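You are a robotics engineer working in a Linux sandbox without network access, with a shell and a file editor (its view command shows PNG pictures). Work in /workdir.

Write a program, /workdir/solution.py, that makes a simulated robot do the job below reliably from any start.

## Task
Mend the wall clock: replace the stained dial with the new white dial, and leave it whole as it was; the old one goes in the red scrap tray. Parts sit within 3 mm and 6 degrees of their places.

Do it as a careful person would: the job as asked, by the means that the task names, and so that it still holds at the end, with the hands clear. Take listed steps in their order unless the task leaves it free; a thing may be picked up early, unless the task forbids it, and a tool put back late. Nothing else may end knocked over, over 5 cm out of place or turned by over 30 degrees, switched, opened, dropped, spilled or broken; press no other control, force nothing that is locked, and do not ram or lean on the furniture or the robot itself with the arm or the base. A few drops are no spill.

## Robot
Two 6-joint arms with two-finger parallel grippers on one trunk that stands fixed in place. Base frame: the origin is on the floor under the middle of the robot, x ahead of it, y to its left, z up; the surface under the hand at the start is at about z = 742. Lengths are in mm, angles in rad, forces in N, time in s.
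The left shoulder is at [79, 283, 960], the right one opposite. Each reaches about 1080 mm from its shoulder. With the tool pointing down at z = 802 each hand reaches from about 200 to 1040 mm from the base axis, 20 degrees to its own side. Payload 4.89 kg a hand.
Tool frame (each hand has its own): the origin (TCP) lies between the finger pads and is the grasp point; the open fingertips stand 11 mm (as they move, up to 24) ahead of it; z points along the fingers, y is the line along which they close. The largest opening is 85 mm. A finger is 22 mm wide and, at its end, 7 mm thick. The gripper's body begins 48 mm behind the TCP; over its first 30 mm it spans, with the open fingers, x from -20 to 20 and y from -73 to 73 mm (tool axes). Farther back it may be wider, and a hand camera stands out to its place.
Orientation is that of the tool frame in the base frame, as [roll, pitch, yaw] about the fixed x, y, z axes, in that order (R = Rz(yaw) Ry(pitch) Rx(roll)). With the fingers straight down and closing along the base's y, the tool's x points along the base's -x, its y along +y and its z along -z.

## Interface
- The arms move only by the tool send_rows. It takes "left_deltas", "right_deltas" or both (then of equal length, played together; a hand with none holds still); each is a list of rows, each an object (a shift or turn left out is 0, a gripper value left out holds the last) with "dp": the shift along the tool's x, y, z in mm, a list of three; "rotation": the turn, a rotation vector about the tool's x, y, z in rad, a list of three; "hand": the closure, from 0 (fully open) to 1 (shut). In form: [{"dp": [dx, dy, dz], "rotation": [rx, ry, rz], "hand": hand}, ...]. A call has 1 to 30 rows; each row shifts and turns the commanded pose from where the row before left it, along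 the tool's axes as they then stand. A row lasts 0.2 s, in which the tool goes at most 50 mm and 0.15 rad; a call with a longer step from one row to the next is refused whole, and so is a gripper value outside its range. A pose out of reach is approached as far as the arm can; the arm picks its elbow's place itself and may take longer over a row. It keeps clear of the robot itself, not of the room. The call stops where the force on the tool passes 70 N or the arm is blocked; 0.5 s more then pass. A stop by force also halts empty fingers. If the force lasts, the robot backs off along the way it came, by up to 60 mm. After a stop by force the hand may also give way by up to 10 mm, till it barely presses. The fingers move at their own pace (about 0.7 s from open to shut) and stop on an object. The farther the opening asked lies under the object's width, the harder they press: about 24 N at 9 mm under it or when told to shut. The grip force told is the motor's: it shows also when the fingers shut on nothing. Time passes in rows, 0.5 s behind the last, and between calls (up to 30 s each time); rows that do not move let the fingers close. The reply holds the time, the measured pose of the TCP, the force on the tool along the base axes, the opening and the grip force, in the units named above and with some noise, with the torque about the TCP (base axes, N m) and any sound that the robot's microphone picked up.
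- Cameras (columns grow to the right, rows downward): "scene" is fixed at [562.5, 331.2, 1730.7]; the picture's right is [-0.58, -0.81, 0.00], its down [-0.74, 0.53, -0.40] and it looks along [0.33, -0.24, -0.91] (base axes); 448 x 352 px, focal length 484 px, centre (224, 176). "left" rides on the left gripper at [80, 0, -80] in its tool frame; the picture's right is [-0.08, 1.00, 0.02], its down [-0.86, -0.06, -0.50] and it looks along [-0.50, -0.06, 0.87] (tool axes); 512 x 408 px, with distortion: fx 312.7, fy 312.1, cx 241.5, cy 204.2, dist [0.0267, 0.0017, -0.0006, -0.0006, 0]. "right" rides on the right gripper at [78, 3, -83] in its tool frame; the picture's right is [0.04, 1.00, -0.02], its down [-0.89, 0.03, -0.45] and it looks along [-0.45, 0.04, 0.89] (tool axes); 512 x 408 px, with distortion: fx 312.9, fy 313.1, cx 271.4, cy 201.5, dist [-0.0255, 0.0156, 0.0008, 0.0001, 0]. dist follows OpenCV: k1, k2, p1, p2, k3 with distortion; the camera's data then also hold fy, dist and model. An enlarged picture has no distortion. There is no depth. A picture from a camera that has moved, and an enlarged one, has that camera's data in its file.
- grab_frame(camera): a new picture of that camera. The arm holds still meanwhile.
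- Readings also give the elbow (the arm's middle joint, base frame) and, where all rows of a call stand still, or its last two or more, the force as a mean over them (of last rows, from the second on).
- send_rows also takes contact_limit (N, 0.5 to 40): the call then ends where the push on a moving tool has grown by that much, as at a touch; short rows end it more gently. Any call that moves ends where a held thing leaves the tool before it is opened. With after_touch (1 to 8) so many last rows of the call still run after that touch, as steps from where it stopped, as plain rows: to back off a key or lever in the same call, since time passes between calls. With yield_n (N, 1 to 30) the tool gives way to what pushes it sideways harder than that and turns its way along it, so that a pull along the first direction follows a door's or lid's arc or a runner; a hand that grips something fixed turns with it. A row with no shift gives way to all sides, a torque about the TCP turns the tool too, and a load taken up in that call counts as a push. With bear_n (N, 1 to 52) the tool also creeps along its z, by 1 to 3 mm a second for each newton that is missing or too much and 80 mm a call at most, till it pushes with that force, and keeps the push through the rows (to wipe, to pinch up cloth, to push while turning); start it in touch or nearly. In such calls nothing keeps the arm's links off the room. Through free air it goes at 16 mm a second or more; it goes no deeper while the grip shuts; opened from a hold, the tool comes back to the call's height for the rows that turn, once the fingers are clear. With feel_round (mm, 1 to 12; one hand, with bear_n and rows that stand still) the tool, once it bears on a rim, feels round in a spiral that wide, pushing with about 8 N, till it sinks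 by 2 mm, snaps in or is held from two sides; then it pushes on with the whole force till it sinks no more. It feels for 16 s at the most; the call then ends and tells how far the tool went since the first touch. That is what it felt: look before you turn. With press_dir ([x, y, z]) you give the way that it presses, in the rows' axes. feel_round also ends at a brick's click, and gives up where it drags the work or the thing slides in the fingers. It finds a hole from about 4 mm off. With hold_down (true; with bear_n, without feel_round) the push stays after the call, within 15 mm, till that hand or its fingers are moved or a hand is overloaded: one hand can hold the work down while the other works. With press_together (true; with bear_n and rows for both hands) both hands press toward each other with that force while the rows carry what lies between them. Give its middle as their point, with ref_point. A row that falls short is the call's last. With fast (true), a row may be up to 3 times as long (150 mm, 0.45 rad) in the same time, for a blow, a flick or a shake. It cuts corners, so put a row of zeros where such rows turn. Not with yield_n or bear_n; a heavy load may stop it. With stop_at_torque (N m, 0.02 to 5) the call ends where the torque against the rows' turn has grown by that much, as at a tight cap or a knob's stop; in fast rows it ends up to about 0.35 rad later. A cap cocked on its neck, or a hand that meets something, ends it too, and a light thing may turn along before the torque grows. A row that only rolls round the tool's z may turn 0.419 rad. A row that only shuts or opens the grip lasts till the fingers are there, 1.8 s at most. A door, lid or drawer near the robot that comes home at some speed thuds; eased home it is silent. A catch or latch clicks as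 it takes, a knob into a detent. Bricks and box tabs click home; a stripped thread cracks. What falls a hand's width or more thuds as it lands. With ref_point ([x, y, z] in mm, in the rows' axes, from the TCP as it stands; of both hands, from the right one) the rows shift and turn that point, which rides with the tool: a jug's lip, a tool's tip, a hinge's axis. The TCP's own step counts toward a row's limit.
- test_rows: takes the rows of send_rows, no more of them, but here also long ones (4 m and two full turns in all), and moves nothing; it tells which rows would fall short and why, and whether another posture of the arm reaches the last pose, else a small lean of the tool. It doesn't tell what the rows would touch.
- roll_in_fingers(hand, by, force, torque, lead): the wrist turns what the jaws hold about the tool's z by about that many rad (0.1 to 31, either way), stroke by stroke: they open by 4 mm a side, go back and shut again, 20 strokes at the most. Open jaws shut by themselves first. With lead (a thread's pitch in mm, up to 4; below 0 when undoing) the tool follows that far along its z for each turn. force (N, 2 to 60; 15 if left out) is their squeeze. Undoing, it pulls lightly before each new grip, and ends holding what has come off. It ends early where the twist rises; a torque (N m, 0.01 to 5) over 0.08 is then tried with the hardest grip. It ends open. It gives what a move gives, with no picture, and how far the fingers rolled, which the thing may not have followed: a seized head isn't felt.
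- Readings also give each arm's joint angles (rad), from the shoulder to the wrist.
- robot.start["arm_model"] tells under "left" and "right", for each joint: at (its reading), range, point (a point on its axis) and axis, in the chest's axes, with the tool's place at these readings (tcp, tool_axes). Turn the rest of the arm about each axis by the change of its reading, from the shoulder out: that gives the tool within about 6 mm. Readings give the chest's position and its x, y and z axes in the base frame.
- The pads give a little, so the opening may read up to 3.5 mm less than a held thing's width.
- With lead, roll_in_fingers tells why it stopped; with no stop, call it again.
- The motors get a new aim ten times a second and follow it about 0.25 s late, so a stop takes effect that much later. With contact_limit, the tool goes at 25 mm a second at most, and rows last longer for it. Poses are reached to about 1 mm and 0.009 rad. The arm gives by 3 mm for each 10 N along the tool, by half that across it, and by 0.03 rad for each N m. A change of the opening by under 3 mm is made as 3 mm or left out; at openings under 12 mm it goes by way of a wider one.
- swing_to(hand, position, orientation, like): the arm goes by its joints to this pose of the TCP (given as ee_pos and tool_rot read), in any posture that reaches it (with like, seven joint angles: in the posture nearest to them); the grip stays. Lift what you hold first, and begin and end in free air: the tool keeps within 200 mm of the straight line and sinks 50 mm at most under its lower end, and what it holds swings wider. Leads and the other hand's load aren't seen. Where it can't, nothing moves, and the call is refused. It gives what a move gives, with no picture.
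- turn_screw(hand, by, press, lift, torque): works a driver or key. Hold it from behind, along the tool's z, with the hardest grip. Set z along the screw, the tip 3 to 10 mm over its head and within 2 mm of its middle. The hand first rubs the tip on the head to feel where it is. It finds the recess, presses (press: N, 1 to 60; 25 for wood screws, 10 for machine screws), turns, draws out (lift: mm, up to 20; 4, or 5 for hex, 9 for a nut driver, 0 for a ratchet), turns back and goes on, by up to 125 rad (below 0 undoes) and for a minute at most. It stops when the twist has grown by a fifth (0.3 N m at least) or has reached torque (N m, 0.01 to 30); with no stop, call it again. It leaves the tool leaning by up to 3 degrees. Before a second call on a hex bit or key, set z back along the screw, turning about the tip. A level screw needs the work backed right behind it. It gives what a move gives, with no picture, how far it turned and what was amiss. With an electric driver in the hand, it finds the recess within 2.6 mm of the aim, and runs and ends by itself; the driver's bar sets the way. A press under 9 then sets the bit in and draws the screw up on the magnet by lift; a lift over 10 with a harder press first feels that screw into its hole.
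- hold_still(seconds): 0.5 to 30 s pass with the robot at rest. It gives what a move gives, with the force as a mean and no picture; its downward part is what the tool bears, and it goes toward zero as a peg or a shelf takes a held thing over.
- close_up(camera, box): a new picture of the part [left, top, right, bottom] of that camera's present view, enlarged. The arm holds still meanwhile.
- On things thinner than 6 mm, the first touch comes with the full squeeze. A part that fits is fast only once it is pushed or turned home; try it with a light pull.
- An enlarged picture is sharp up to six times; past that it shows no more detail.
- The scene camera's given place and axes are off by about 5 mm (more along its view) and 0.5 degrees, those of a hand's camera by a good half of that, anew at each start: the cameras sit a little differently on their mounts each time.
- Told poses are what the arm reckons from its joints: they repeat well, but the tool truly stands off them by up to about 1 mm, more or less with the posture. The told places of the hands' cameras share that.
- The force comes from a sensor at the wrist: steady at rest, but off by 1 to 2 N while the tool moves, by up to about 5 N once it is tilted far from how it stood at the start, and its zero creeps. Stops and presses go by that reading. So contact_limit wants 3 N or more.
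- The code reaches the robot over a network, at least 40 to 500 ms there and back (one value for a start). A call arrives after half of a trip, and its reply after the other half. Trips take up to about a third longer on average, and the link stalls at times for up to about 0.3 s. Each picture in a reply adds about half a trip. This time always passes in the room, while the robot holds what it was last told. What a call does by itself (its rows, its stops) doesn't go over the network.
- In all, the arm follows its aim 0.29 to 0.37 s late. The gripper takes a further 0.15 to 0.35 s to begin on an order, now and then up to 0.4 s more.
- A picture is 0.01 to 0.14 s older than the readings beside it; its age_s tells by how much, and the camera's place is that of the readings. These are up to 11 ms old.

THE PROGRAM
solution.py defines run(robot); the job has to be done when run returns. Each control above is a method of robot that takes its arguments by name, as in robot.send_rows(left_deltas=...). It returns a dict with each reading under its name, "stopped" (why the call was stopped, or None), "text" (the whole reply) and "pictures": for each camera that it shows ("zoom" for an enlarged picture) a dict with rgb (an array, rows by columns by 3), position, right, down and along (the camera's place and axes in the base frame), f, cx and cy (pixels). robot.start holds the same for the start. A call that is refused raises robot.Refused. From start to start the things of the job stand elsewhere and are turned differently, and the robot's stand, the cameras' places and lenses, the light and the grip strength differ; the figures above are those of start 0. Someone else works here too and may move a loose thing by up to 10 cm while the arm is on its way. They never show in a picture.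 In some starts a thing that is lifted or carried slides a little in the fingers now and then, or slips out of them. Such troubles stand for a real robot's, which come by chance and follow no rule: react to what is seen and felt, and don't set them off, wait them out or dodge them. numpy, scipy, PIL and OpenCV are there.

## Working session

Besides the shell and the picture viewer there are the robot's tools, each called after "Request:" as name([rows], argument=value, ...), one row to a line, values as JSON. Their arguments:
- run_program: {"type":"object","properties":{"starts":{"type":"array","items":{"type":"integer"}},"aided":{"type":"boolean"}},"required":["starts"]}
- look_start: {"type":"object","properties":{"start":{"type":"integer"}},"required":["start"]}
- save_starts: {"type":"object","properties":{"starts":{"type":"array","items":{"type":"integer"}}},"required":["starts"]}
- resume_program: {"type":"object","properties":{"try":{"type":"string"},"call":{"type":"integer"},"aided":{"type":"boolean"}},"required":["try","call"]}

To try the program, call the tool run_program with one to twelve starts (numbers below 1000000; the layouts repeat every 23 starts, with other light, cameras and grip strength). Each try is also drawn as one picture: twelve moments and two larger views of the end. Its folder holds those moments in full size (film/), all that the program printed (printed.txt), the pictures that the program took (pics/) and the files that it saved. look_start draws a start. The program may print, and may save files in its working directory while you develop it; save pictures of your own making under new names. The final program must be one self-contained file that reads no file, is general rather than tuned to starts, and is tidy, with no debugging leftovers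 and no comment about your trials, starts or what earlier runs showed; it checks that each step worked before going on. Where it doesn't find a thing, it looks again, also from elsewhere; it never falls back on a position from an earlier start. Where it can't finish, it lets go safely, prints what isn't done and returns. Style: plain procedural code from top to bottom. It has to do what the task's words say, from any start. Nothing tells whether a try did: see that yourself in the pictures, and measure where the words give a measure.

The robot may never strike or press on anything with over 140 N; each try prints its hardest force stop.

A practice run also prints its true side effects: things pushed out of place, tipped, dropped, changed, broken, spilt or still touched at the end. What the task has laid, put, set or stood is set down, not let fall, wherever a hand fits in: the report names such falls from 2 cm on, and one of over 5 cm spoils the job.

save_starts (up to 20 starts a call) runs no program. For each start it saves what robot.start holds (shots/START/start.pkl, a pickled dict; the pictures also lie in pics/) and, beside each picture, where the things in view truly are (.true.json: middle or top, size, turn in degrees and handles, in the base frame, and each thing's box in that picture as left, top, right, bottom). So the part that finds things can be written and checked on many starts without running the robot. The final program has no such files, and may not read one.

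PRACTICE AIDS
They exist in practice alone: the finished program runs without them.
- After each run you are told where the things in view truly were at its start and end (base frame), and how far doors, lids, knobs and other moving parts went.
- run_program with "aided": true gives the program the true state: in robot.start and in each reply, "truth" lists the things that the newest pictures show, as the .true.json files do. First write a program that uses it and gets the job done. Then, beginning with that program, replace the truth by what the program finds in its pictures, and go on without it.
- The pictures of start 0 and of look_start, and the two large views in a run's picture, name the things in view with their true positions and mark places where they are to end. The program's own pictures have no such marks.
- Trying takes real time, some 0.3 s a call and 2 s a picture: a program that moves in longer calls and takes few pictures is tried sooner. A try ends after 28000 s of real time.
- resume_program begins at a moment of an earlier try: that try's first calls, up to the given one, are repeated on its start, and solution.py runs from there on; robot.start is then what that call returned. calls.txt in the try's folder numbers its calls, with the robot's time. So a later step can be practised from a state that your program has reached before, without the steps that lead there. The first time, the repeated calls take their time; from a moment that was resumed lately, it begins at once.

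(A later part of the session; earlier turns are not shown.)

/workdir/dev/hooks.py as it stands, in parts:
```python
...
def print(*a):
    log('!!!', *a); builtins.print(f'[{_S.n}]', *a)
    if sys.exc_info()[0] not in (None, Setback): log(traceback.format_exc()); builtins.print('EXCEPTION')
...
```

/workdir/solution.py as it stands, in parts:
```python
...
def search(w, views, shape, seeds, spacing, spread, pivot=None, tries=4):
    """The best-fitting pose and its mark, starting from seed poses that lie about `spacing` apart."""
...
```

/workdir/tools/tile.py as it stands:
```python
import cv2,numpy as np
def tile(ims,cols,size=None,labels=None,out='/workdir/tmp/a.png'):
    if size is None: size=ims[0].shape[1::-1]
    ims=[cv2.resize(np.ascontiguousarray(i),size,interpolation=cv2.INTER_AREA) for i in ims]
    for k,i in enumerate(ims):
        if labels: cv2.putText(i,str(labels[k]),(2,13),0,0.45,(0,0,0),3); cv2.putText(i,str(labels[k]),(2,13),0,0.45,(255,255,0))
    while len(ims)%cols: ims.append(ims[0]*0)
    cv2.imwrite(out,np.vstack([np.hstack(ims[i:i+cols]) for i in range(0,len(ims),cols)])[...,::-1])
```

Request:
run_program(starts=[207,208,209,210,211,212,213,214,215,216,217,218])

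```text
start 207: the program ran to its end; ended at 610 s after 272 calls; force stops 0; side effects: none; picture: runs/076_start207/film.png
truly, at the start (base frame, mm): clock case middle [869.0, 41.0, 775.0], turned -99.0 degrees; white dial middle [885.0, -181.0, 750.0], turned 91.0 degrees; hour hand middle [852.0, 30.0, 784.0], turned 171.0 degrees; minute hand middle [878.0, 40.0, 794.0], turned -99.0 degrees; brass hand cap middle [854.0, 44.0, 808.0], turned -99.0 degrees; cream bezel middle [854.0, 44.0, 786.0], turned -99.0 degrees; stained dial middle [859.0, 43.0, 784.0], turned -99.0 degrees; scrap top [914.0, 304.0, 746.0], turned -104.0 degrees
truly, at the end (base frame, mm): clock case middle [869.0, 41.0, 775.0], turned -99.0 degrees; white dial middle [858.0, 43.0, 784.0], turned -99.0 degrees; hour hand middle [851.0, 30.0, 784.0], turned 171.0 degrees; minute hand middle [877.0, 40.0, 794.0], turned -98.0 degrees; brass hand cap middle [854.0, 43.0, 808.0], turned -98.0 degrees; cream bezel middle [854.0, 43.0, 786.0], turned -100.0 degrees; stained dial middle [920.0, 315.0, 754.0], turned -64.0 degrees; scrap top [914.0, 304.0, 746.0], turned -104.0 degrees
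The clock is mended and the stained dial lies in the tray.

start 208: the program ran to its end; ended at 601 s after 276 calls; force stops 0; side effects: none; picture: runs/076_start208/film.png
truly, at the start (base frame, mm): clock case middle [904.0, 160.0, 774.0], turned -110.0 degrees; white dial middle [896.0, 497.0, 749.0], turned 150.0 degrees; hour hand middle [885.0, 151.0, 782.0], turned 160.0 degrees; minute hand middle [912.0, 157.0, 793.0], turned -110.0 degrees; brass hand cap middle [890.0, 165.0, 806.0], turned -110.0 degrees; cream bezel middle [890.0, 165.0, 785.0], turned -110.0 degrees; stained dial middle [894.0, 163.0, 782.0], turned -110.0 degrees; scrap top [875.0, -155.0, 745.0], turned -85.0 degrees; green paint sample middle [764.0, -296.0, 760.0], turned -60.0 degrees; blue paint sample middle [759.0, -453.0, 760.0], turned -102.0 degrees; red scrap tray middle [875.0, -155.0, 753.0], turned -85.0 degrees; fern stamp middle [904.0, -325.0, 753.0], turned 19.0 degrees
truly, at the end (base frame, mm): clock case middle [903.0, 159.0, 774.0], turned -110.0 degrees; white dial middle [893.0, 162.0, 782.0], turned -109.0 degrees; hour hand middle [884.0, 150.0, 782.0], turned 161.0 degrees; minute hand middle [911.0, 156.0, 793.0], turned -109.0 degrees; brass hand cap middle [889.0, 164.0, 806.0], turned -108.0 degrees; cream bezel middle [889.0, 164.0, 785.0], turned -110.0 degrees; stained dial middle [877.0, -155.0, 753.0], turned 165.0 degrees; scrap top [875.0, -155.0, 745.0], turned -85.0 degrees
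truly, parts that move: brown carton left bottom flap turns from 90 (shut) to 0 (open) degrees: 0 at the start, 0 to 0 on the way, 0 at the end; brown carton front bottom flap turns from 90 (shut) to 0 (open) degrees: 0 at the start, 0 to 0 on the way, 0 at the end; brown carton left wall turns from 90 (shut) to 0 (open) degrees: 2 at the start, 2 to 2 on the way, 2 at the end
The clock is mended and the stained dial lies in the tray.

start 209: the program ran to its end; ended at 511 s after 274 calls; force stops 0; side effects: none; picture: runs/076_start209/film.png
truly, at the start (base frame, mm): clock case middle [835.0, -49.0, 777.0], turned -99.0 degrees; white dial middle [767.0, -277.0, 755.0], turned 170.0 degrees; hour hand middle [819.0, -60.0, 786.0], turned 171.0 degrees; minute hand middle [843.0, -50.0, 795.0], turned -99.0 degrees; brass hand cap middle [821.0, -47.0, 808.0], turned -99.0 degrees; cream bezel middle [821.0, -47.0, 788.0], turned -99.0 degrees; stained dial middle [825.0, -48.0, 786.0], turned -99.0 degrees; scrap top [943.0, 232.0, 751.0], turned -94.0 degrees; green paint sample middle [617.0, -455.0, 769.0], turned -136.0 degrees; fern stamp middle [723.0, -507.0, 759.0], turned -64.0 degrees
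truly, at the end (base frame, mm): clock case middle [835.0, -48.0, 777.0], turned -99.0 degrees; white dial middle [825.0, -47.0, 786.0], turned -100.0 degrees; hour hand middle [819.0, -59.0, 786.0], turned 170.0 degrees; minute hand middle [842.0, -50.0, 795.0], turned -100.0 degrees; brass hand cap middle [821.0, -46.0, 808.0], turned -100.0 degrees; cream bezel middle [821.0, -46.0, 788.0], turned -100.0 degrees; stained dial middle [945.0, 239.0, 759.0], turned -85.0 degrees; scrap top [943.0, 232.0, 751.0], turned -94.0 degrees; green paint sample middle [617.0, -455.0, 769.0], turned -136.0 degrees
The clock is mended and the stained dial lies in the tray.

start 210: the program ran to its end; ended at 687 s after 302 calls; force stops 0; side effects: none; picture: runs/076_start210/film.png
truly, at the start (base frame, mm): clock case middle [862.0, 135.0, 761.0], turned -116.0 degrees; white dial middle [844.0, -112.0, 738.0], turned -142.0 degrees; hour hand middle [843.0, 130.0, 769.0], turned 154.0 degrees; minute hand middle [869.0, 132.0, 779.0], turned -116.0 degrees; brass hand cap middle [849.0, 141.0, 791.0], turned -116.0 degrees; cream bezel middle [849.0, 141.0, 771.0], turned -116.0 degrees; stained dial middle [853.0, 139.0, 769.0], turned -116.0 degrees; scrap top [912.0, 439.0, 735.0], turned -96.0 degrees; green paint sample middle [744.0, -295.0, 752.0], turned -30.0 degrees; red scrap tray middle [912.0, 439.0, 744.0], turned -96.0 degrees
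truly, at the end (base frame, mm): clock case middle [862.0, 136.0, 761.0], turned -116.0 degrees; white dial middle [853.0, 141.0, 769.0], turned -116.0 degrees; hour hand middle [844.0, 130.0, 769.0], turned 155.0 degrees; minute hand middle [869.0, 133.0, 779.0], turned -115.0 degrees; brass hand cap middle [849.0, 142.0, 791.0], turned -117.0 degrees; cream bezel middle [849.0, 142.0, 771.0], turned -116.0 degrees; stained dial middle [914.0, 451.0, 742.0], turned -66.0 degrees; scrap top [912.0, 439.0, 735.0], turned -96.0 degrees
truly, parts that move: brown carton left bottom flap turns from 90 (shut) to 0 (open) degrees: 0 at the start, 0 to 0 on the way, 0 at the end; brown carton left wall turns from 90 (shut) to 0 (open) degrees: 2 at the start, 2 to 2 on the way, 2 at the end
The clock is mended and the stained dial lies in the tray.

start 211: the program ran to its end; ended at 349 s after 191 calls; force stops 0; side effects: none; picture: runs/076_start211/film.png
truly, at the start (base frame, mm): clock case middle [856.0, 131.0, 772.0], turned -82.0 degrees; white dial middle [905.0, -155.0, 747.0], turned 100.0 degrees; hour hand middle [843.0, 115.0, 781.0], turned -172.0 degrees; minute hand middle [864.0, 132.0, 792.0], turned -82.0 degrees; brass hand cap middle [841.0, 129.0, 806.0], turned -82.0 degrees; cream bezel middle [841.0, 129.0, 783.0], turned -82.0 degrees; stained dial middle [845.0, 129.0, 781.0], turned -82.0 degrees; scrap top [909.0, 462.0, 743.0], turned -98.0 degrees; green paint sample middle [749.0, -346.0, 760.0], turned -74.0 degrees; fern stamp middle [882.0, -287.0, 751.0], turned -39.0 degrees
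truly, at the end (base frame, mm): clock case middle [856.0, 131.0, 772.0], turned -82.0 degrees; white dial middle [905.0, -155.0, 747.0], turned 100.0 degrees; hour hand middle [843.0, 115.0, 781.0], turned -172.0 degrees; minute hand middle [864.0, 132.0, 792.0], turned -82.0 degrees; brass hand cap middle [841.0, 129.0, 806.0], turned -82.0 degrees; cream bezel middle [841.0, 129.0, 783.0], turned -82.0 degrees; stained dial middle [845.0, 129.0, 781.0], turned -82.0 degrees; scrap top [909.0, 462.0, 743.0], turned -98.0 degrees
Setback: the clock was not seen well from near
Setback: the clock was not seen well from near
Setback: the clock was not seen well from near
Setback: the clock was not seen well from near
Setback: the clock was not seen well from near
Setback: the clock was not seen well from near
Setback: the clock was not seen well from near
Setback: the clock was not seen well from near
Setback: the clock was not seen well from near
Stopped: there were too many setbacks. Not done: everything.

start 212: the program ran to its end; ended at 562 s after 289 calls; force stops 0; side effects: none; picture: runs/076_start212/film.png
truly, at the start (base frame, mm): clock case middle [782.0, 162.0, 766.0], turned -100.0 degrees; white dial middle [986.0, -15.0, 744.0], turned 113.0 degrees; hour hand middle [766.0, 152.0, 774.0], turned 170.0 degrees; minute hand middle [789.0, 161.0, 784.0], turned -100.0 degrees; brass hand cap middle [768.0, 165.0, 796.0], turned -100.0 degrees; cream bezel middle [768.0, 165.0, 776.0], turned -100.0 degrees; stained dial middle [773.0, 164.0, 774.0], turned -100.0 degrees; scrap top [787.0, 433.0, 740.0], turned -116.0 degrees; green paint sample middle [717.0, -319.0, 757.0], turned -76.0 degrees; red scrap tray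 middle [787.0, 433.0, 748.0], turned -116.0 degrees
truly, at the end (base frame, mm): clock case middle [780.0, 164.0, 766.0], turned -99.0 degrees; white dial middle [771.0, 166.0, 774.0], turned -99.0 degrees; hour hand middle [765.0, 154.0, 774.0], turned 171.0 degrees; minute hand middle [788.0, 163.0, 784.0], turned -99.0 degrees; brass hand cap middle [767.0, 166.0, 796.0], turned -106.0 degrees; cream bezel middle [767.0, 166.0, 776.0], turned -99.0 degrees; stained dial middle [794.0, 439.0, 748.0], turned -76.0 degrees; scrap top [787.0, 433.0, 740.0], turned -116.0 degrees
Setback: the cap did not come off
The clock is mended and the stained dial lies in the tray.

start 213: the program ran to its end; ended at 481 s after 261 calls; force stops 0; side effects: none; picture: runs/076_start213/film.png
truly, at the start (base frame, mm): clock case middle [817.0, 121.0, 763.0], turned -94.0 degrees; white dial middle [831.0, -143.0, 739.0], turned 54.0 degrees; hour hand middle [802.0, 109.0, 771.0], turned 176.0 degrees; minute hand middle [825.0, 121.0, 781.0], turned -94.0 degrees; brass hand cap middle [803.0, 122.0, 794.0], turned -94.0 degrees; cream bezel middle [803.0, 122.0, 773.0], turned -94.0 degrees; stained dial middle [807.0, 122.0, 771.0], turned -94.0 degrees; scrap top [861.0, 385.0, 736.0], turned -76.0 degrees; green paint sample middle [725.0, -343.0, 752.0], turned -35.0 degrees; red scrap tray middle [861.0, 385.0, 745.0], turned -76.0 degrees
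truly, at the end (base frame, mm): clock case middle [817.0, 122.0, 763.0], turned -94.0 degrees; white dial middle [807.0, 121.0, 771.0], turned -93.0 degrees; hour hand middle [803.0, 109.0, 771.0], turned 177.0 degrees; minute hand middle [825.0, 122.0, 781.0], turned -92.0 degrees; brass hand cap middle [803.0, 122.0, 794.0], turned -91.0 degrees; cream bezel middle [803.0, 122.0, 773.0], turned -94.0 degrees; stained dial middle [857.0, 396.0, 744.0], turned -70.0 degrees; scrap top [861.0, 385.0, 736.0], turned -76.0 degrees
truly, parts that move: brown carton left bottom flap turns from 90 (shut) to 0 (open) degrees: 0 at the start, 0 to 0 on the way, 0 at the end
The clock is mended and the stained dial lies in the tray.

start 214: the program ran to its end; ended at 567 s after 277 calls; force stops 0; side effects: none; picture: runs/076_start214/film.png
truly, at the start (base frame, mm): clock case middle [863.0, 170.0, 774.0], turned -82.0 degrees; white dial middle [960.0, -95.0, 749.0], turned -52.0 degrees; hour hand middle [849.0, 153.0, 783.0], turned -172.0 degrees; minute hand middle [871.0, 171.0, 794.0], turned -82.0 degrees; brass hand cap middle [847.0, 167.0, 808.0], turned -82.0 degrees; cream bezel middle [847.0, 167.0, 785.0], turned -82.0 degrees; stained dial middle [852.0, 168.0, 783.0], turned -82.0 degrees; scrap top [889.0, 409.0, 744.0], turned -95.0 degrees; red scrap tray middle [889.0, 409.0, 752.0], turned -95.0 degrees
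truly, at the end (base frame, mm): clock case middle [862.0, 170.0, 774.0], turned -82.0 degrees; white dial middle [851.0, 168.0, 783.0], turned -82.0 degrees; hour hand middle [849.0, 153.0, 783.0], turned -172.0 degrees; minute hand middle [870.0, 171.0, 794.0], turned -81.0 degrees; brass hand cap middle [846.0, 168.0, 808.0], turned -70.0 degrees; cream bezel middle [846.0, 168.0, 785.0], turned -83.0 degrees; stained dial middle [893.0, 413.0, 752.0], turned -56.0 degrees; scrap top [889.0, 409.0, 744.0], turned -95.0 degrees
The clock is mended and the stained dial lies in the tray.

start 215: the program ran to its end; ended at 589 s after 278 calls; force stops 0; side effects: none; picture: runs/076_start215/film.png
truly, at the start (base frame, mm): clock case middle [818.0, 169.0, 768.0], turned -96.0 degrees; white dial middle [881.0, -100.0, 743.0], turned 30.0 degrees; hour hand middle [801.0, 156.0, 777.0], turned 174.0 degrees; minute hand middle [826.0, 168.0, 788.0], turned -96.0 degrees; brass hand cap middle [803.0, 170.0, 802.0], turned -96.0 degrees; cream bezel middle [803.0, 170.0, 779.0], turned -96.0 degrees; stained dial middle [807.0, 170.0, 777.0], turned -96.0 degrees; scrap top [842.0, 459.0, 739.0], turned -80.0 degrees; green paint sample middle [718.0, -333.0, 757.0], turned -35.0 degrees
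truly, at the end (base frame, mm): clock case middle [816.0, 168.0, 768.0], turned -95.0 degrees; white dial middle [805.0, 168.0, 777.0], turned -95.0 degrees; hour hand middle [799.0, 156.0, 777.0], turned 175.0 degrees; minute hand middle [824.0, 168.0, 788.0], turned -95.0 degrees; brass hand cap middle [801.0, 169.0, 802.0], turned -93.0 degrees; cream bezel middle [801.0, 169.0, 779.0], turned -96.0 degrees; stained dial middle [840.0, 468.0, 747.0], turned -71.0 degrees; scrap top [842.0, 459.0, 739.0], turned -80.0 degrees
The clock is mended and the stained dial lies in the tray.

start 216: the program ran to its end; ended at 562 s after 275 calls; force stops 0; side effects: none; picture: runs/076_start216/film.png
truly, at the start (base frame, mm): clock case middle [752.0, 225.0, 779.0], turned -86.0 degrees; white dial middle [862.0, 33.0, 755.0], turned -141.0 degrees; hour hand middle [738.0, 211.0, 787.0], turned -176.0 degrees; minute hand middle [760.0, 226.0, 797.0], turned -86.0 degrees; brass hand cap middle [737.0, 224.0, 810.0], turned -86.0 degrees; cream bezel middle [737.0, 224.0, 789.0], turned -86.0 degrees; stained dial middle [742.0, 224.0, 787.0], turned -86.0 degrees; scrap top [807.0, 468.0, 751.0], turned -87.0 degrees; green paint sample middle [735.0, -187.0, 766.0], turned -47.0 degrees
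truly, at the end (base frame, mm): clock case middle [752.0, 224.0, 779.0], turned -85.0 degrees; white dial middle [742.0, 223.0, 787.0], turned -85.0 degrees; hour hand middle [739.0, 209.0, 787.0], turned -175.0 degrees; minute hand middle [759.0, 225.0, 797.0], turned -85.0 degrees; brass hand cap middle [737.0, 223.0, 810.0], turned -85.0 degrees; cream bezel middle [737.0, 223.0, 789.0], turned -86.0 degrees; stained dial middle [808.0, 481.0, 759.0], turned -47.0 degrees; scrap top [807.0, 468.0, 751.0], turned -87.0 degrees
The clock is mended and the stained dial lies in the tray.

start 217: the program ran to its end; ended at 632 s after 326 calls; force stops 0; side effects: none; picture: runs/076_start217/film.png
truly, at the start (base frame, mm): clock case middle [736.0, 257.0, 768.0], turned -76.0 degrees; white dial middle [974.0, 75.0, 746.0], turned 38.0 degrees; hour hand middle [725.0, 241.0, 777.0], turned -166.0 degrees; minute hand middle [743.0, 259.0, 786.0], turned -76.0 degrees; brass hand cap middle [722.0, 254.0, 798.0], turned -76.0 degrees; cream bezel middle [722.0, 254.0, 779.0], turned -76.0 degrees; stained dial middle [726.0, 255.0, 777.0], turned -76.0 degrees; scrap top [737.0, 553.0, 743.0], turned -89.0 degrees; red scrap tray middle [737.0, 553.0, 751.0], turned -89.0 degrees; green paint sample middle [719.0, -209.0, 759.0], turned -127.0 degrees
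truly, at the end (base frame, mm): clock case middle [735.0, 257.0, 768.0], turned -76.0 degrees; white dial middle [726.0, 256.0, 777.0], turned -76.0 degrees; hour hand middle [725.0, 242.0, 777.0], turned -166.0 degrees; minute hand middle [743.0, 259.0, 786.0], turned -76.0 degrees; brass hand cap middle [722.0, 254.0, 798.0], turned -79.0 degrees; cream bezel middle [722.0, 254.0, 779.0], turned -76.0 degrees; stained dial middle [742.0, 564.0, 750.0], turned -50.0 degrees; scrap top [737.0, 553.0, 743.0], turned -89.0 degrees
Setback: the fingers missed the white dial
The clock is mended and the stained dial lies in the tray.

start 218: the program ran to its end; ended at 601 s after 293 calls; force stops 0; side effects: none; picture: runs/076_start218/film.png
truly, at the start (base frame, mm): clock case middle [820.0, 248.0, 779.0], turned -75.0 degrees; white dial middle [752.0, -31.0, 755.0], turned 128.0 degrees; hour hand middle [809.0, 232.0, 787.0], turned -165.0 degrees; minute hand middle [828.0, 250.0, 797.0], turned -75.0 degrees; brass hand cap middle [806.0, 245.0, 810.0], turned -75.0 degrees; cream bezel middle [806.0, 245.0, 789.0], turned -75.0 degrees; stained dial middle [810.0, 246.0, 787.0], turned -75.0 degrees; scrap top [775.0, 489.0, 751.0], turned -99.0 degrees; green paint sample middle [678.0, -217.0, 769.0], turned -69.0 degrees; red scrap tray middle [775.0, 489.0, 760.0], turned -99.0 degrees
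truly, at the end (base frame, mm): clock case middle [817.0, 249.0, 779.0], turned -74.0 degrees; white dial middle [806.0, 246.0, 787.0], turned -73.0 degrees; hour hand middle [807.0, 232.0, 787.0], turned -163.0 degrees; minute hand middle [825.0, 252.0, 797.0], turned -74.0 degrees; brass hand cap middle [803.0, 245.0, 810.0], turned -73.0 degrees; cream bezel middle [803.0, 245.0, 789.0], turned -75.0 degrees; stained dial middle [781.0, 502.0, 759.0], turned -49.0 degrees; scrap top [775.0, 489.0, 751.0], turned -99.0 degrees; green paint sample middle [678.0, -217.0, 769.0], turned -69.0 degrees; blue paint sample middle [638.0, -334.0, 769.0], turned -66.0 degrees
The clock is mended and the stained dial lies in the tray.
```

```bash
cd /workdir && cp solution.py tmp/solution_v076.py && rm -rf tmp/src_v076 && cp -r src tmp/src_v076; sed -n '907,992p;1317,1345p' solution.py; ls runs/076_start211/pics/*.png | sed 's/.*\///' | head -30 | tr '\n' ' '; python3 - <<'E'
import sys,glob; sys.path.insert(0,'tools')
from tile import *
fs=sorted(glob.glob('runs/076_start211/pics/*.png'))[3:15]
tile([cv2.imread(f)[...,::-1] for f in fs],4,(400,320),[f.split('/')[-1] for f in fs])
E
```

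```text
def spot_clock(w, view):
    """Find the clock and its rough size in a picture from afar."""
    eye = place_of(view.pose)
    rise = eye[2] - w.bench
    middle = eye - rise * view.pose[:3, 2] / view.pose[2, 2]
    seeds = scatter(level(middle), 0.5 * rise, 6, heights=(-0.05 * rise, 0, 0.05 * rise))
    pose, mark = search(w, [view], clock_shape(w), seeds, 6, [4, 4, 0.025 * rise, 0, 0, 0])
    if mark < FAIR_MARK:
        return False
    ratio = rise / (eye[2] - pose[2, 3])
    w.scale *= ratio
    seat_all(w, level(eye + ratio * (place_of(pose) - eye)))
    return True


def survey_clock(w):
    """Measure the clock's pose and size, the bench's height and the main hand's camera, from several sides."""
    shape, top = clock_shape(w), 50 * UP * w.scale
    target = place_of(w.pose["case"]) + top
    outward = bearing(target - w.shoulder[w.main])
    views, rays = [], []
    for turn, lean, distance in SURVEY_SIDES:
        view = go_and_see(w, w.main, target, distance, outward + np.pi + turn, lean)
        seeds = scatter(level(target - top), 120, 4, heights=(-12, 0, 12))
        pose, mark = search(w, [view], shape, seeds, 4, [3, 3, 6, 0, 0, 0])
        if mark > FAIR_MARK:
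            if views and np.linalg.norm(place_of(pose) + top - target) > 25:
                views, rays = [], []
            target = place_of(pose) + top
            views.append(view)
            rays.append(target - place_of(view.pose))
        if len(views) == 4:
            break
    if len(views) < 3:
        raise Setback("the clock was not seen well from near")
    eyes, rays = np.array([place_of(view.pose) for view in views]), np.array(rays)
    crossing = np.c_[np.tile(np.eye(3), (len(views), 1)), -rays.ravel()]
    *middle, ratio = np.linalg.lstsq(crossing, eyes.ravel(), rcond=None)[0]
    w.scale *= ratio
    foot = np.array(middle) - top * ratio
    noon, _ = max((read_noon(w, view, level(foot + 32 * UP * w.scale)) for view in views), key=lambda result: result[1])
    pose = level(foot, yaw_of(noon))

    def poses_at(x):
        cameras = [inverse(view.told @ w.tweak[w.main] @ frame(x[5:8], x[8:])) for view in views]
        clock = pose @ level(x[:3], x[3]) @ np.diag([w.scale + x[4]] * 3 + [1])
        return [camera @ clock for camera in cameras] + [camera @ view.tool for camera, view in zip(cameras, views)]

    x = fit([(view, shape) for view in views] + [finger_sight(view) for view in views], poses_at,
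            [5, 5, 5, 0.05, 0.03, 2, 2, 2, 0.01, 0.01, 0.01], reach=2.5)
    w.tweak[w.main] = w.tweak[w.main] @ frame(x[5:8], x[8:])
    w.scale += x[4]
    seat_all(w, pose @ level(x[:3], x[3]))
    w.bench = w.pose["case"][2, 3]
    for view in views:
        view.pose = view.told @ w.tweak[w.main]
    if min(mark_of(w, [view], shape, w.pose["case"]) for view in views) < GOOD_MARK:
        raise Setback("the pictures of the clock do not agree")


def align_scene_camera(w, view):
    """Shift the scene camera's place so that it sees the clock where it was measured."""
    seeds = scatter(w.pose["case"], 36, 4, heights=(-15, 0, 15))
    pose, mark = search(w, [view], clock_shape(w), seeds, 4, [3, 3, 6, 0, 0, 0], tries=1)
    if mark > FAIR_MARK:
        view.pose = frame(place_of(w.pose["case"]) - place_of(pose)) @ view.pose
        w.tweak["scene"] = inverse(view.told) @ view.pose


def read_clock_turn(w, views):
    """Update how the clock is turned, from its dial or else from the case's own marks. Returns whether that worked."""
    if w.stack and w.stack[0] in DIALS:
        pose, match = read_noon(w, views[0], w.pose[w.stack[0]])
        pose = refine(w, views[:1], clock_shape(w, w.stack[0]), pose, [0, 0, 0, 0, 0, 0.02])
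        pose, sure = pose @ inverse(w.pose[w.stack[0]]) @ w.pose["case"], match > FAIR_MATCH
    else:
        marks = make_shape([NOON_MARKS], SHAPES["case"].tubes)
        turned = scatter(w.pose["case"], 0, 1, np.arange(-0.7, 0.7, 0.01))
        pose, mark = search(w, views[-1:], marks, turned, 1.5, [0.1, 0.1, 0.3, 0, 0, 0.01], tries=3)
        sure = mark > FAIR_MARK and in_sight(w, views[-1], pose, NOON_MARKS) > 0.7
    if sure:
        set_clock(w, level(place_of(w.pose["case"]), yaw_of(pose)))
    return sure


def track_clock(w, views):
def take_stock(w):
    """Find the clock, the white dial and the tray, and map the bench."""
    w.bench, w.scale = BENCH_ABOUT, 1.0
    seat_all(w, np.eye(4))
    first = {hand: make_view(w, hand, w.robot.start["pictures"][hand]) for hand in HANDS}
    if not any(spot_clock(w, look(w, camera)) for camera in ("scene", *HANDS)):
        face(w, 800 * heading(bearing(sum(place_of(view.tool) for view in first.values()))))
        raise Setback("the clock was not found")
    face(w, place_of(w.pose["case"]))
    for hand in HANDS:
        align_to_fingers(w, hand, [first[hand], look(w, hand)])
    w.main = min(HANDS, key=lambda hand: np.linalg.norm(place_of(w.pose["case"]) - w.shoulder[hand]))
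    map_bench(w, [look(w, "scene"), *first.values(), *(w.last_view[hand] for hand in HANDS)])
    survey_clock(w)
    rest(w, w.main)
    align_scene_camera(w, look(w, "scene"))
    views = [w.last_view["scene"], *first.values(), *(look(w, hand) for hand in HANDS)]
    for name in ("tray", "white dial"):
        for camera, aside in (("scene", 0), ("left", 280), ("right", -280), ("left", 0), ("right", -450)):
            if camera in HANDS:
                beside = level(place_of(w.pose["case"]), bearing(w.front[0])) @ frame((40, aside, 0))
                go_and_see(w, camera, place_of(beside), 420, yaw_of(beside) + np.pi)
            if spot_tray(w, w.last_view[camera]) if name == "tray" else spot_white_dial(w, camera):
                break
        else:
            raise Setback(f"the {name} was not found")
    map_bench(w, views)
    w.stock_taken = True

000_left.png 000_right.png 000_scene.png 001_scene.png 005_left.png 006_right.png 007_scene.png 010_left.png 014_left.png 018_left.png 020_left.png 024_left.png 027_left.png 028_scene.png 032_left.png 033_right.png 034_scene.png 037_left.png 041_left.png 045_left.png 047_left.png 051_left.png 054_left.png 055_scene.png 059_left.png 060_right.png 061_scene.png 064_left.png 068_left.png 072_left.png 
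```

View /workdir/tmp/a.png

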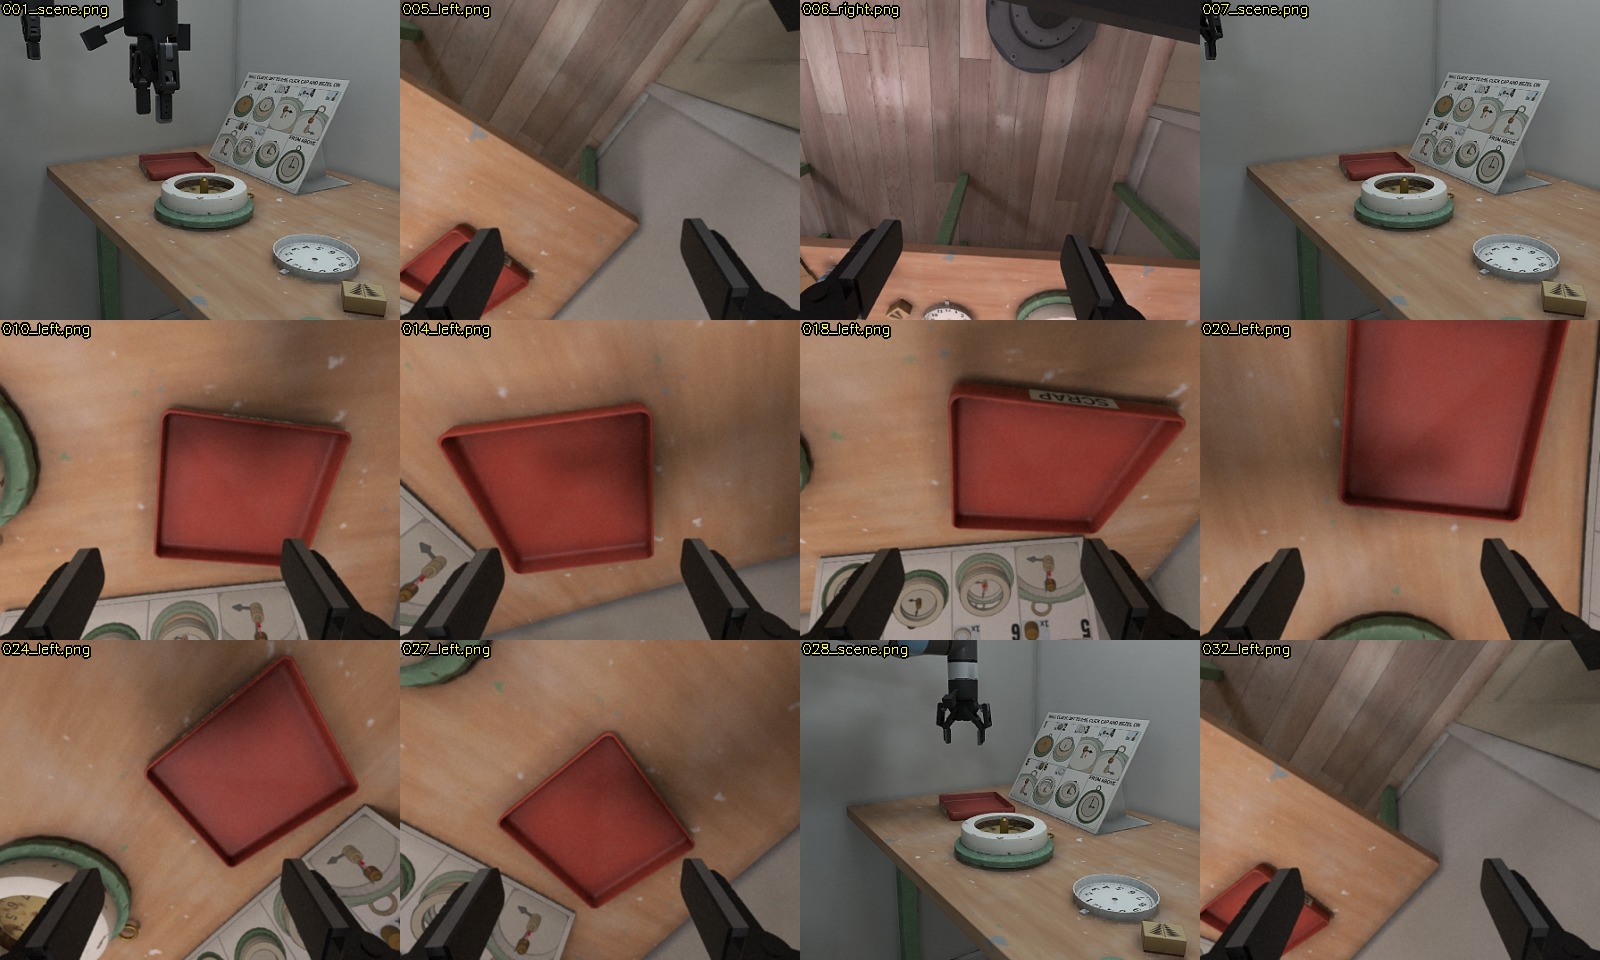

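Request:
save_starts(starts=[211,1000,1001,1002,1003,1004,1005,1006,1007,1008,1009,1010,1011,1012,1013,1014,1015,1016,1017,1018])

```text
shots/211: start.pkl, pics/000_scene.true.json, pics/000_right.true.json, pics/000_left.true.json
shots/1000: start.pkl, pics/000_scene.true.json, pics/000_right.true.json, pics/000_left.true.json
shots/1001: start.pkl, pics/000_scene.true.json, pics/000_right.true.json, pics/000_left.true.json
shots/1002: start.pkl, pics/000_scene.true.json, pics/000_right.true.json, pics/000_left.true.json
shots/1003: start.pkl, pics/000_scene.true.json, pics/000_right.true.json, pics/000_left.true.json
shots/1004: start.pkl, pics/000_scene.true.json, pics/000_right.true.json, pics/000_left.true.json
shots/1005: start.pkl, pics/000_scene.true.json, pics/000_right.true.json, pics/000_left.true.json
shots/1006: start.pkl, pics/000_scene.true.json, pics/000_right.true.json, pics/000_left.true.json
shots/1007: start.pkl, pics/000_scene.true.json, pics/000_right.true.json, pics/000_left.true.json
shots/1008: start.pkl, pics/000_scene.true.json, pics/000_right.true.json, pics/000_left.true.json
shots/1009: start.pkl, pics/000_scene.true.json, pics/000_right.true.json, pics/000_left.true.json
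shots/1010: start.pkl, pics/000_scene.true.json, pics/000_right.true.json, pics/000_left.true.json
shots/1011: start.pkl, pics/000_scene.true.json, pics/000_right.true.json, pics/000_left.true.json
shots/1012: start.pkl, pics/000_scene.true.json, pics/000_right.true.json, pics/000_left.true.json
shots/1013: start.pkl, pics/000_scene.true.json, pics/000_right.true.json, pics/000_left.true.json
shots/1014: start.pkl, pics/000_scene.true.json, pics/000_right.true.json, pics/000_left.true.json
shots/1015: start.pkl, pics/000_scene.true.json, pics/000_right.true.json, pics/000_left.true.json
shots/1016: start.pkl, pics/000_scene.true.json, pics/000_right.true.json, pics/000_left.true.json
shots/1017: start.pkl, pics/000_scene.true.json, pics/000_right.true.json, pics/000_left.true.json
shots/1018: start.pkl, pics/000_scene.true.json, pics/000_right.true.json, pics/000_left.true.json
```

```bash
cd /workdir; cat runs/076_start211/pics/000_scene.json; echo; python3 - <<'E'
import glob,json,re,numpy as np
D={}
for f in glob.glob('runs/*/pics/000_scene.json')+glob.glob('shots/*/pics/000_scene.json'):
    s=int(re.search(r'(?:start|shots/)(\d+)',f).group(1)); D[s]=json.load(open(f))
R=sorted((round(float(np.degrees(np.arcsin(-d['along'][2])))),s,np.round(d['position']).astype(int).tolist(),round(d['f'])) for s,d in D.items())
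print(len(R)); 
for r in R[:22]: print(r)
print([r[0] for r in R])
E
sed -n '435,476p;527,606p;847,891p;1034,1120p' solution.py; grep -n "^FAIR_MARK\|^GOOD_MARK\|^SURVEY_SIDES\|^BENCH_ABOUT\|^MAP_\|_MARK, " solution.py
```

```text
{"position": [446.3, -672.1, 1081.2], "right": [0.9044, -0.4267, 0.0], "down": [-0.1054, -0.2234, -0.969], "along": [0.4134, 0.8764, -0.247], "f": 483.6, "cx": 224.0, "cy": 176.0, "age_s": 0.097}
211
(14, 211, [446, -672, 1081], 484)
(29, 52, [294, -545, 1265], 446)
(34, 196, [242, -608, 1358], 484)
(37, 174, [636, -628, 1352], 377)
(37, 191, [588, -555, 1382], 413)
(38, 1002, [693, -637, 1390], 386)
(41, 203, [115, -852, 1439], 374)
(42, 133, [479, -657, 1478], 395)
(46, 1018, [350, -682, 1777], 484)
(47, 73, [491, -451, 1579], 408)
(51, 107, [644, -730, 2170], 484)
(64, 188, [426, 255, 1798], 484)
(64, 1006, [446, 20, 1723], 466)
(65, 163, [508, 167, 1733], 484)
(65, 217, [549, 14, 1732], 448)
(66, 0, [562, 331, 1731], 484)
(66, 16, [494, 8, 1751], 484)
(66, 21, [440, 315, 1731], 484)
(66, 33, [449, 94, 1726], 434)
(66, 40, [516, 134, 1730], 448)
(66, 43, [491, 65, 1721], 436)
(66, 95, [478, 277, 1748], 431)
[14, 29, 34, 37, 37, 38, 41, 42, 46, 47, 51, 64, 64, 65, 65, 66, 66, 66, 66, 66, 66, 66, 66, 66, 67, 67, 67, 67, 67, 67, 67, 67, 67, 67, 67, 67, 67, 67, 67, 67, 67, 67, 67, 68, 68, 68, 68, 68, 68, 68, 68, 69, 69, 69, 69, 69, 69, 69, 69, 69, 69, 69, 69, 69, 69, 69, 70, 70, 70, 70, 70, 70, 70, 70, 70, 70, 70, 70, 71, 71, 71, 71, 71, 71, 71, 71, 71, 71, 71, 71, 71, 72, 72, 72, 72, 72, 72, 72, 72, 72, 72, 72, 72, 72, 72, 72, 72, 72, 72, 72, 72, 72, 72, 72, 72, 72, 72, 72, 72, 72, 73, 73, 73, 73, 73, 73, 73, 73, 73, 74, 74, 74, 74, 74, 74, 74, 74, 74, 74, 74, 75, 75, 75, 75, 75, 75, 75, 75, 75, 76, 76, 76, 76, 76, 76, 76, 76, 76, 76, 76, 76,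 76, 76, 76, 76, 76, 77, 77, 77, 77, 77, 77, 77, 77, 77, 77, 77, 77, 78, 78, 78, 78, 78, 78, 78, 78, 78, 78, 78, 79, 79, 79, 79, 79, 79, 79, 79, 79, 80, 80, 80, 80, 80, 80, 80, 81, 81, 81, 81, 81, 82]


def marks_of(w, views, shape, poses, blur=0.3):
    """How well the pictures, blurred by so many mm, show the shape at each pose."""
    marks = 0
    for view in views:
        seen = to_camera(w, view, poses)
        marks += agreement(view, shape, seen, blur * view.fx / np.median(np.linalg.norm(place_of(seen), axis=1)))
    return marks / len(views)


def mark_of(w, views, shape, pose):
    return marks_of(w, views, shape, pose[None])[0]


def search(w, views, shape, seeds, spacing, spread, pivot=None, tries=4):
    """The best-fitting pose and its mark, starting from seed poses that lie about `spacing` apart."""
    marks = marks_of(w, views, shape, seeds, 0.6 * spacing)
    jitter = np.random.default_rng(0).normal(size=(4, 300, 6)) * spread
    jitter[:, 0] = 0
    results = []
    for _ in range(tries):
        pose = seeds[marks.argmax()]
        axes = slice(0 if spread[5] else 2, 3)
        alike = np.linalg.norm(seeds[:, :3, axes] - pose[:3, axes], axis=(1, 2)) < 0.4
        marks[alike & (np.linalg.norm(place_of(seeds) - place_of(pose), axis=1) < 3 * spacing)] = -1
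        for shrink, moves in zip((0.7, 0.5, 0.3, 0.15), jitter):
            about = pose if pivot is None else pivot
            near = about @ frame(shrink * moves[:, :3], shrink * moves[:, 3:]) @ inverse(about) @ pose
            pose = near[marks_of(w, views, shape, near, 0.7 * shrink * spacing).argmax()]
        pose = refine(w, views, shape, pose, spread, pivot)
        results.append((pose, mark_of(w, views, shape, pose)))
        if marks.max() < 0:
            break
    return max(results, key=lambda result: result[1])


def scatter(pose, reach, spacing, turns=(0,), heights=(0,)):
    """Copies of a pose, shifted over a level disc and turned about the upright."""
    steps = np.arange(-(reach // spacing), reach // spacing + 1) * spacing
    moves = grid(steps, steps, heights, turns)
    moves = moves[np.hypot(moves[:, 0], moves[:, 1]) <= reach]


def map_plane(z):
    return np.dstack([MAP_CELLS, np.full(MAP_CELLS.shape[:2], z)])


def map_value(layer, points):
    index = np.clip(np.round((points[..., :2] - MAP_CORNER) / CELL).astype(int), 0, np.subtract(layer.shape[:2], 1))
    return layer[index[..., 0], index[..., 1]]


def disc(radius):
    count = int(radius / CELL)
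    return np.hypot(*np.mgrid[-count:count + 1, -count:count + 1]) <= radius / CELL


def off_colour(w, view, ahead, bench):
    """How each cell differs from the bench's colour (two hues and brightness; 1 is much), and which are in view."""
    colours, seen = flatten(view, map_plane(w.bench))
    red, green, blue = np.moveaxis(np.log(cv2.GaussianBlur(colours, (0, 0), 0.6) + 8), 2, 0)
    tone = np.dstack([(red - green) / 0.10, (blue - green) / 0.18, (red + green) / 0.7])
    x, y = ((MAP_CELLS - w.pose["case"][:2, 3]) @ axis[:2] / 400 for axis in (ahead, np.cross(UP, ahead)))
    near = seen & bench & (np.hypot(x, y) > 0.3) & (np.abs(x + 0.1) < 0.35) & (np.abs(y) < 1)
    if near.sum() < 500:
        return tone * 0, seen & False
    tone -= np.median(tone[near], axis=0)
    terms = np.dstack([x * 0 + 1, x, y, x * y, y * y])
    shading = 0
    for _ in range(5):
        plain = seen & bench & (np.abs(tone - shading).max(2) < 0.7)
        shading = terms @ np.linalg.solve(terms[plain].T @ terms[plain] + 50 * np.eye(5), terms[plain].T @ tone[plain])
    return tone - shading, seen


def strongest_border(tones, middles, inward, extent):
    """Of lines through `middles` with normals `inward`, the one where the bench's colour ends most clearly."""
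    points = middles[:, None] + extent[:, None] * np.cross(UP, inward)[:, None]
    inside, outside = points + 8 * inward[:, None], points - 8 * inward[:, None]
    total = 0
    for tone, seen in tones:
        weight = map_value(seen, inside) * map_value(seen, outside) * map_value(np.exp(-(tone ** 2).sum(2) / 4), inside)
        change = np.clip(map_value(tone, outside) - map_value(tone, inside), -2, 2)
        total = total + np.linalg.norm((weight[..., None] * change).sum(1), axis=1)
    best = total.argmax()
    return inward[best], inward[best] @ middles[best]


def inside_border(border, points):
    """How far points lie on the bench's side of a border (inward normal, offset)."""
    return points[..., :2] @ border[0][:2] - border[1]


def on_bench(w):
    return np.minimum(inside_border(w.front, MAP_CELLS), inside_border(w.wall, MAP_CELLS)) > 8


def map_bench(w, views):
    """Find the bench's front edge, its end at the wall, and what else stands on it."""
    clock = place_of(w.pose["case"])
    ahead = heading(w.ahead)
    for degrees in (39, 15):
        strip = np.abs((MAP_CELLS - clock[:2]) @ ahead[:2]) < 170
        tones = [off_colour(w, view, ahead, strip) for view in views]
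        lines = grid(np.arange(115, 440, 3), bearing(ahead) + np.radians(np.arange(-degrees, degrees, 0.75)))
        inward = heading(lines[:, 1])
        w.front = strongest_border(tones, clock - lines[:, :1] * inward, inward, np.arange(-480, 420, 12))
        ahead = w.front[0]
    left = np.cross(UP, ahead)
    distances = max(300, (w.shoulder["left"] - clock) @ left + 110) + np.arange(0, 450, 3)[:, None]
    w.wall = strongest_border(tones, clock + distances * left, np.tile(-left, (len(distances), 1)),
                              np.arange(10 - inside_border(w.front, clock), 330, 6))
    bench = on_bench(w)
    votes = np.zeros(bench.shape)
    for view in views:
        tone, seen = off_colour(w, view, ahead, bench)
        other = ndimage.binary_closing((np.abs(tone).max(2) > 1) & seen & bench, disc(6))
        votes += seen * np.where(ndimage.binary_fill_holes(other), 1.0, -0.9)
    other = (votes > 0) & ~ndimage.binary_dilation(known_ground(w), disc(14))
    small, large = (ndimage.binary_opening(other, disc(radius)) for radius in (16, 56))
    w.clutter = np.maximum(50.0 * small, 280.0 * large)


def face(w, point):
    """Open both hands and draw them back to rest, each on the line from its shoulder to this point."""
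    w.ahead = bearing(point)
    for hand in HANDS:
        x, y, _ = w.shoulder[hand] + 400 * heading(bearing(point - w.shoulder[hand]))
        w.rest[hand] = level((x, y, w.bench + 320), w.ahead + np.pi + 0.35 * SIDE[hand]) @ FINGERS_DOWN
        move(w, hand, route(w, hand, w.rest[hand], 85), 40, 85)


def travel(w, hand, goal, gap=None):
    """Go to a pose in free air, with the other arm out of the way."""
    rest(w, OTHER[hand])
    way = route(w, hand, goal, max(gap or 0, w.now[hand + "_finger_gap"]))
    if way[0][2, 3] > w.aim[hand][2, 3] + 8:
        move(w, hand, way[:1], 15)
    move(w, hand, way, 24 if w.held else 40, gap)


def go_and_see(w, hand, point, distance, yaw=None, lean=0.0):
    """Take a hand's camera to where it sees a point from this far, and look."""
    yaws, leans, distances = grid(np.radians(np.arange(0, 360, 15)), (-0.6, -0.4, -0.2, 0, 0.2, 0.4),
                                  distance + np.array([0, 40, 90])).T
    tools = level(point, yaws) @ FINGERS_DOWN @ frame(turn=np.outer(leans, [0, 1, 0]))
    tools = tools @ frame(-place_of(w.mount[hand]) - np.outer(distances, unit(np.array([-0.4, 0, 1]))))
    swing = 0.3 * wrap(yaws - yaw_of(w.aim[hand])) if yaw is None else 2 * wrap(yaws - yaw)
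    costs = (strain(w, hand, tools, 85, terrain(w) + 25) + np.abs(swing) + 2 * np.abs(leans - lean)
             + (distances - distance) / 50)
    if not np.isfinite(costs.min()):
        raise Setback(f"the {hand} camera cannot get to see {np.round(point)}")
    travel(w, hand, tools[costs.argmin()], 85)
    return look(w, hand)


# ---------------------------------------------------------------- finding things

# How far a fit may shift and turn a part that lies flat, and one that does not.
FLAT = [3, 3, 0.5, 0, 0, 0.1]
FREE = [3, 3, 3, 0.04, 0.04, 0.1]
# Grades of agreement: marks for edges, a match for numerals.
POOR_MARK, FAIR_MARK, GOOD_MARK, CLEAR_MARK = 0.3, 0.42, 0.5, 0.64
FAIR_MATCH = 0.33
# Where a hand's camera looks at the clock from: turn, lean and distance.
SURVEY_SIDES = ((0, 0, 230), (1.3, -0.4, 200), (0, -0.4, 200), (-1.5, 0.2, 200), (-0.7, 0, 260), (0.7, 0, 260))
def red_footprint(w, view, points):
    """For points on the bench: 1 where the red tray may stand, -1 where it does not, 0 where that is hidden."""
    colours, seen = flatten(view, map_plane(w.bench))
    bare = colours[seen & on_bench(w) & (terrain(w) <= w.bench)] + 4
    limit = 0.82 * np.percentile(bare[:, 1] / bare[:, 0], 65) if len(bare) else 0
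    red, other = True, False
    for height in (TRAY_FLOOR, TRAY_RIM):
        colours, seen = flatten(view, points + height * UP)
        colours = cv2.GaussianBlur(colours, (0, 0), 0.8) + 4
        reddish = colours[..., 1] / colours[..., 0] < limit
        red, other = red & reddish & seen, other | (~reddish & seen)
    return red.astype(np.float32) - other


def spot_tray(w, view):
    """Find the tray as the largest red rectangle on the bench."""
    red = ndimage.binary_opening(ndimage.binary_fill_holes(red_footprint(w, view, map_plane(w.bench)) > 0), disc(8))
    labels, count = ndimage.label(red)
    if not count:
        return False
    cells = MAP_CELLS[labels == 1 + np.bincount(labels.ravel())[1:].argmax()]
    middle, size, degrees = cv2.minAreaRect(cells.astype(np.float32))
    if min(size) < 130 * w.scale or max(size) > 260 or len(cells) * CELL ** 2 < 0.9 * size[0] * size[1]:
        return False
    w.pose["tray"], w.tray_size = level((*middle, w.bench), np.radians(degrees)), np.array(size)
    return True


def track_tray(w, view):
    """Update the tray's pose from a picture that shows part of it. Returns whether it does."""
    steps = np.arange(-260, 261, 2.0)
    shifts = grid(steps, steps, [0]).reshape(len(steps), -1, 3)
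    footprint = red_footprint(w, behind(w, view, "stained dial"), apply(w.pose["tray"], shifts))
    window, results = 2 * np.round(w.tray_size / 4 - 0.5) + 1, []
    for turn in level((0, 0, 0), np.radians(np.arange(-45, 46, 2.5))):
        turned = sample(footprint, (apply(turn, shifts)[..., 1::-1] - steps[0]) / 2)
        red, other = (ndimage.uniform_filter(np.maximum(sign * turned, 0), window) for sign in (1, -1))
        merit = red - other - 1e-4 * np.linalg.norm(shifts, axis=2) - 0.02 * abs(yaw_of(turn))
        best = np.unravel_index(merit.argmax(), merit.shape)
        results.append((merit[best], red[best] > max(0.08, 4 * other[best]), turn @ frame(shifts[best])))
    _, sure, change = max(results, key=lambda result: result[0])
    if sure:
        w.pose["tray"] = w.pose["tray"] @ change
    return sure


def is_white(w, view, pose):
    """Whether the dial at this pose has the white face."""
    face = np.arange(12, 30, 2)[:, None, None] * heading(np.arange(0, 6.28, 0.2)) + 3 * UP
    colours, seen = flatten(view, apply(pose, face * w.scale))
    return seen.any() and np.median(colours[seen][:, 2] / (colours[seen][:, 0] + 1)) > 0.68


def confirmed(w, views, name, pose, mark, spread):
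    """A pose that a search came up with, turned as the numerals or the blade show; or None if this is not that part."""
    if name in DIALS:
        view = max(views, key=lambda each: in_sight(w, each, pose, DIAL.edges))
        pose, match = read_noon(w, view, pose)
        sure = mark > POOR_MARK and match > FAIR_MATCH and is_white(w, view, pose) == (name == "white dial")
        return refine(w, views, DIAL, pose, spread) if sure else None
    if name in POINTERS:
        pose, blade_mark = read_blade(w, views, SHAPES[name], pose)
        return pose if min(mark, blade_mark) > FAIR_MARK else None
    return pose @ level((0, 0, 0), yaw_of(inverse(pose) @ w.pose[name])) if mark > FAIR_MARK else None


def spot_white_dial(w, camera):
    """Find the white dial: enlarge the palest round patches in a camera's picture till one shows its face."""
    colours, seen = flatten(w.last_view[camera], map_plane(w.bench + 6))
    pale, seen = np.log(colours[..., 2] + 10) * seen, seen.astype(np.float32)
    inner, around = (cv2.filter2D(np.dstack([pale, seen]), -1, kernel / kernel.sum()) for kernel in
                     (disc(52), disc(96) & ~np.pad(disc(76), 5)))
    merit = inner[..., 0] / (inner[..., 1] + 1e-3) - around[..., 0] / (around[..., 1] + 1e-3)
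    merit *= (inner[..., 1] > 0.7) & (around[..., 1] > 0.3)
    merit[np.linalg.norm(MAP_CELLS - place_of(w.pose["case"])[:2], axis=2) < 150] = 0
    for _ in range(3):
        spot = level((*MAP_CELLS.reshape(-1, 2)[merit.argmax()], w.bench))
        merit[np.linalg.norm(MAP_CELLS - place_of(spot)[:2], axis=2) < 80] = 0
        view = look_closely(w, camera, apply(spot, grid((-75, 75), (-75, 75), [0])))
        pose, mark = search(w, [view], DIAL, scatter(spot, 24, 2), 2, [3, 3, 5, 0, 0, 0])
        pose = confirmed(w, [view], "white dial", pose, mark, FLAT)
        if pose is not None:
            w.pose["white dial"] = level((*pose[:2, 3], w.bench), yaw_of(pose))
            return True
    return False


16:BENCH_ABOUT = 742.0  # a first guess, till the height is measured
525:MAP_CORNER = np.array([120.0, -1000.0])
526:MAP_CELLS = MAP_CORNER + CELL * np.moveaxis(np.indices((285, 500)), 0, -1)
888:POOR_MARK, FAIR_MARK, GOOD_MARK, CLEAR_MARK = 0.3, 0.42, 0.5, 0.64
891:SURVEY_SIDES = ((0, 0, 230), (1.3, -0.4, 200), (0, -0.4, 200), (-1.5, 0.2, 200), (-0.7, 0, 260), (0.7, 0, 260))
1031:    return risen[1] > max(FAIR_MARK, seated[1]) and risen[0][2, 3] > seat[2, 3] + height / 2
```

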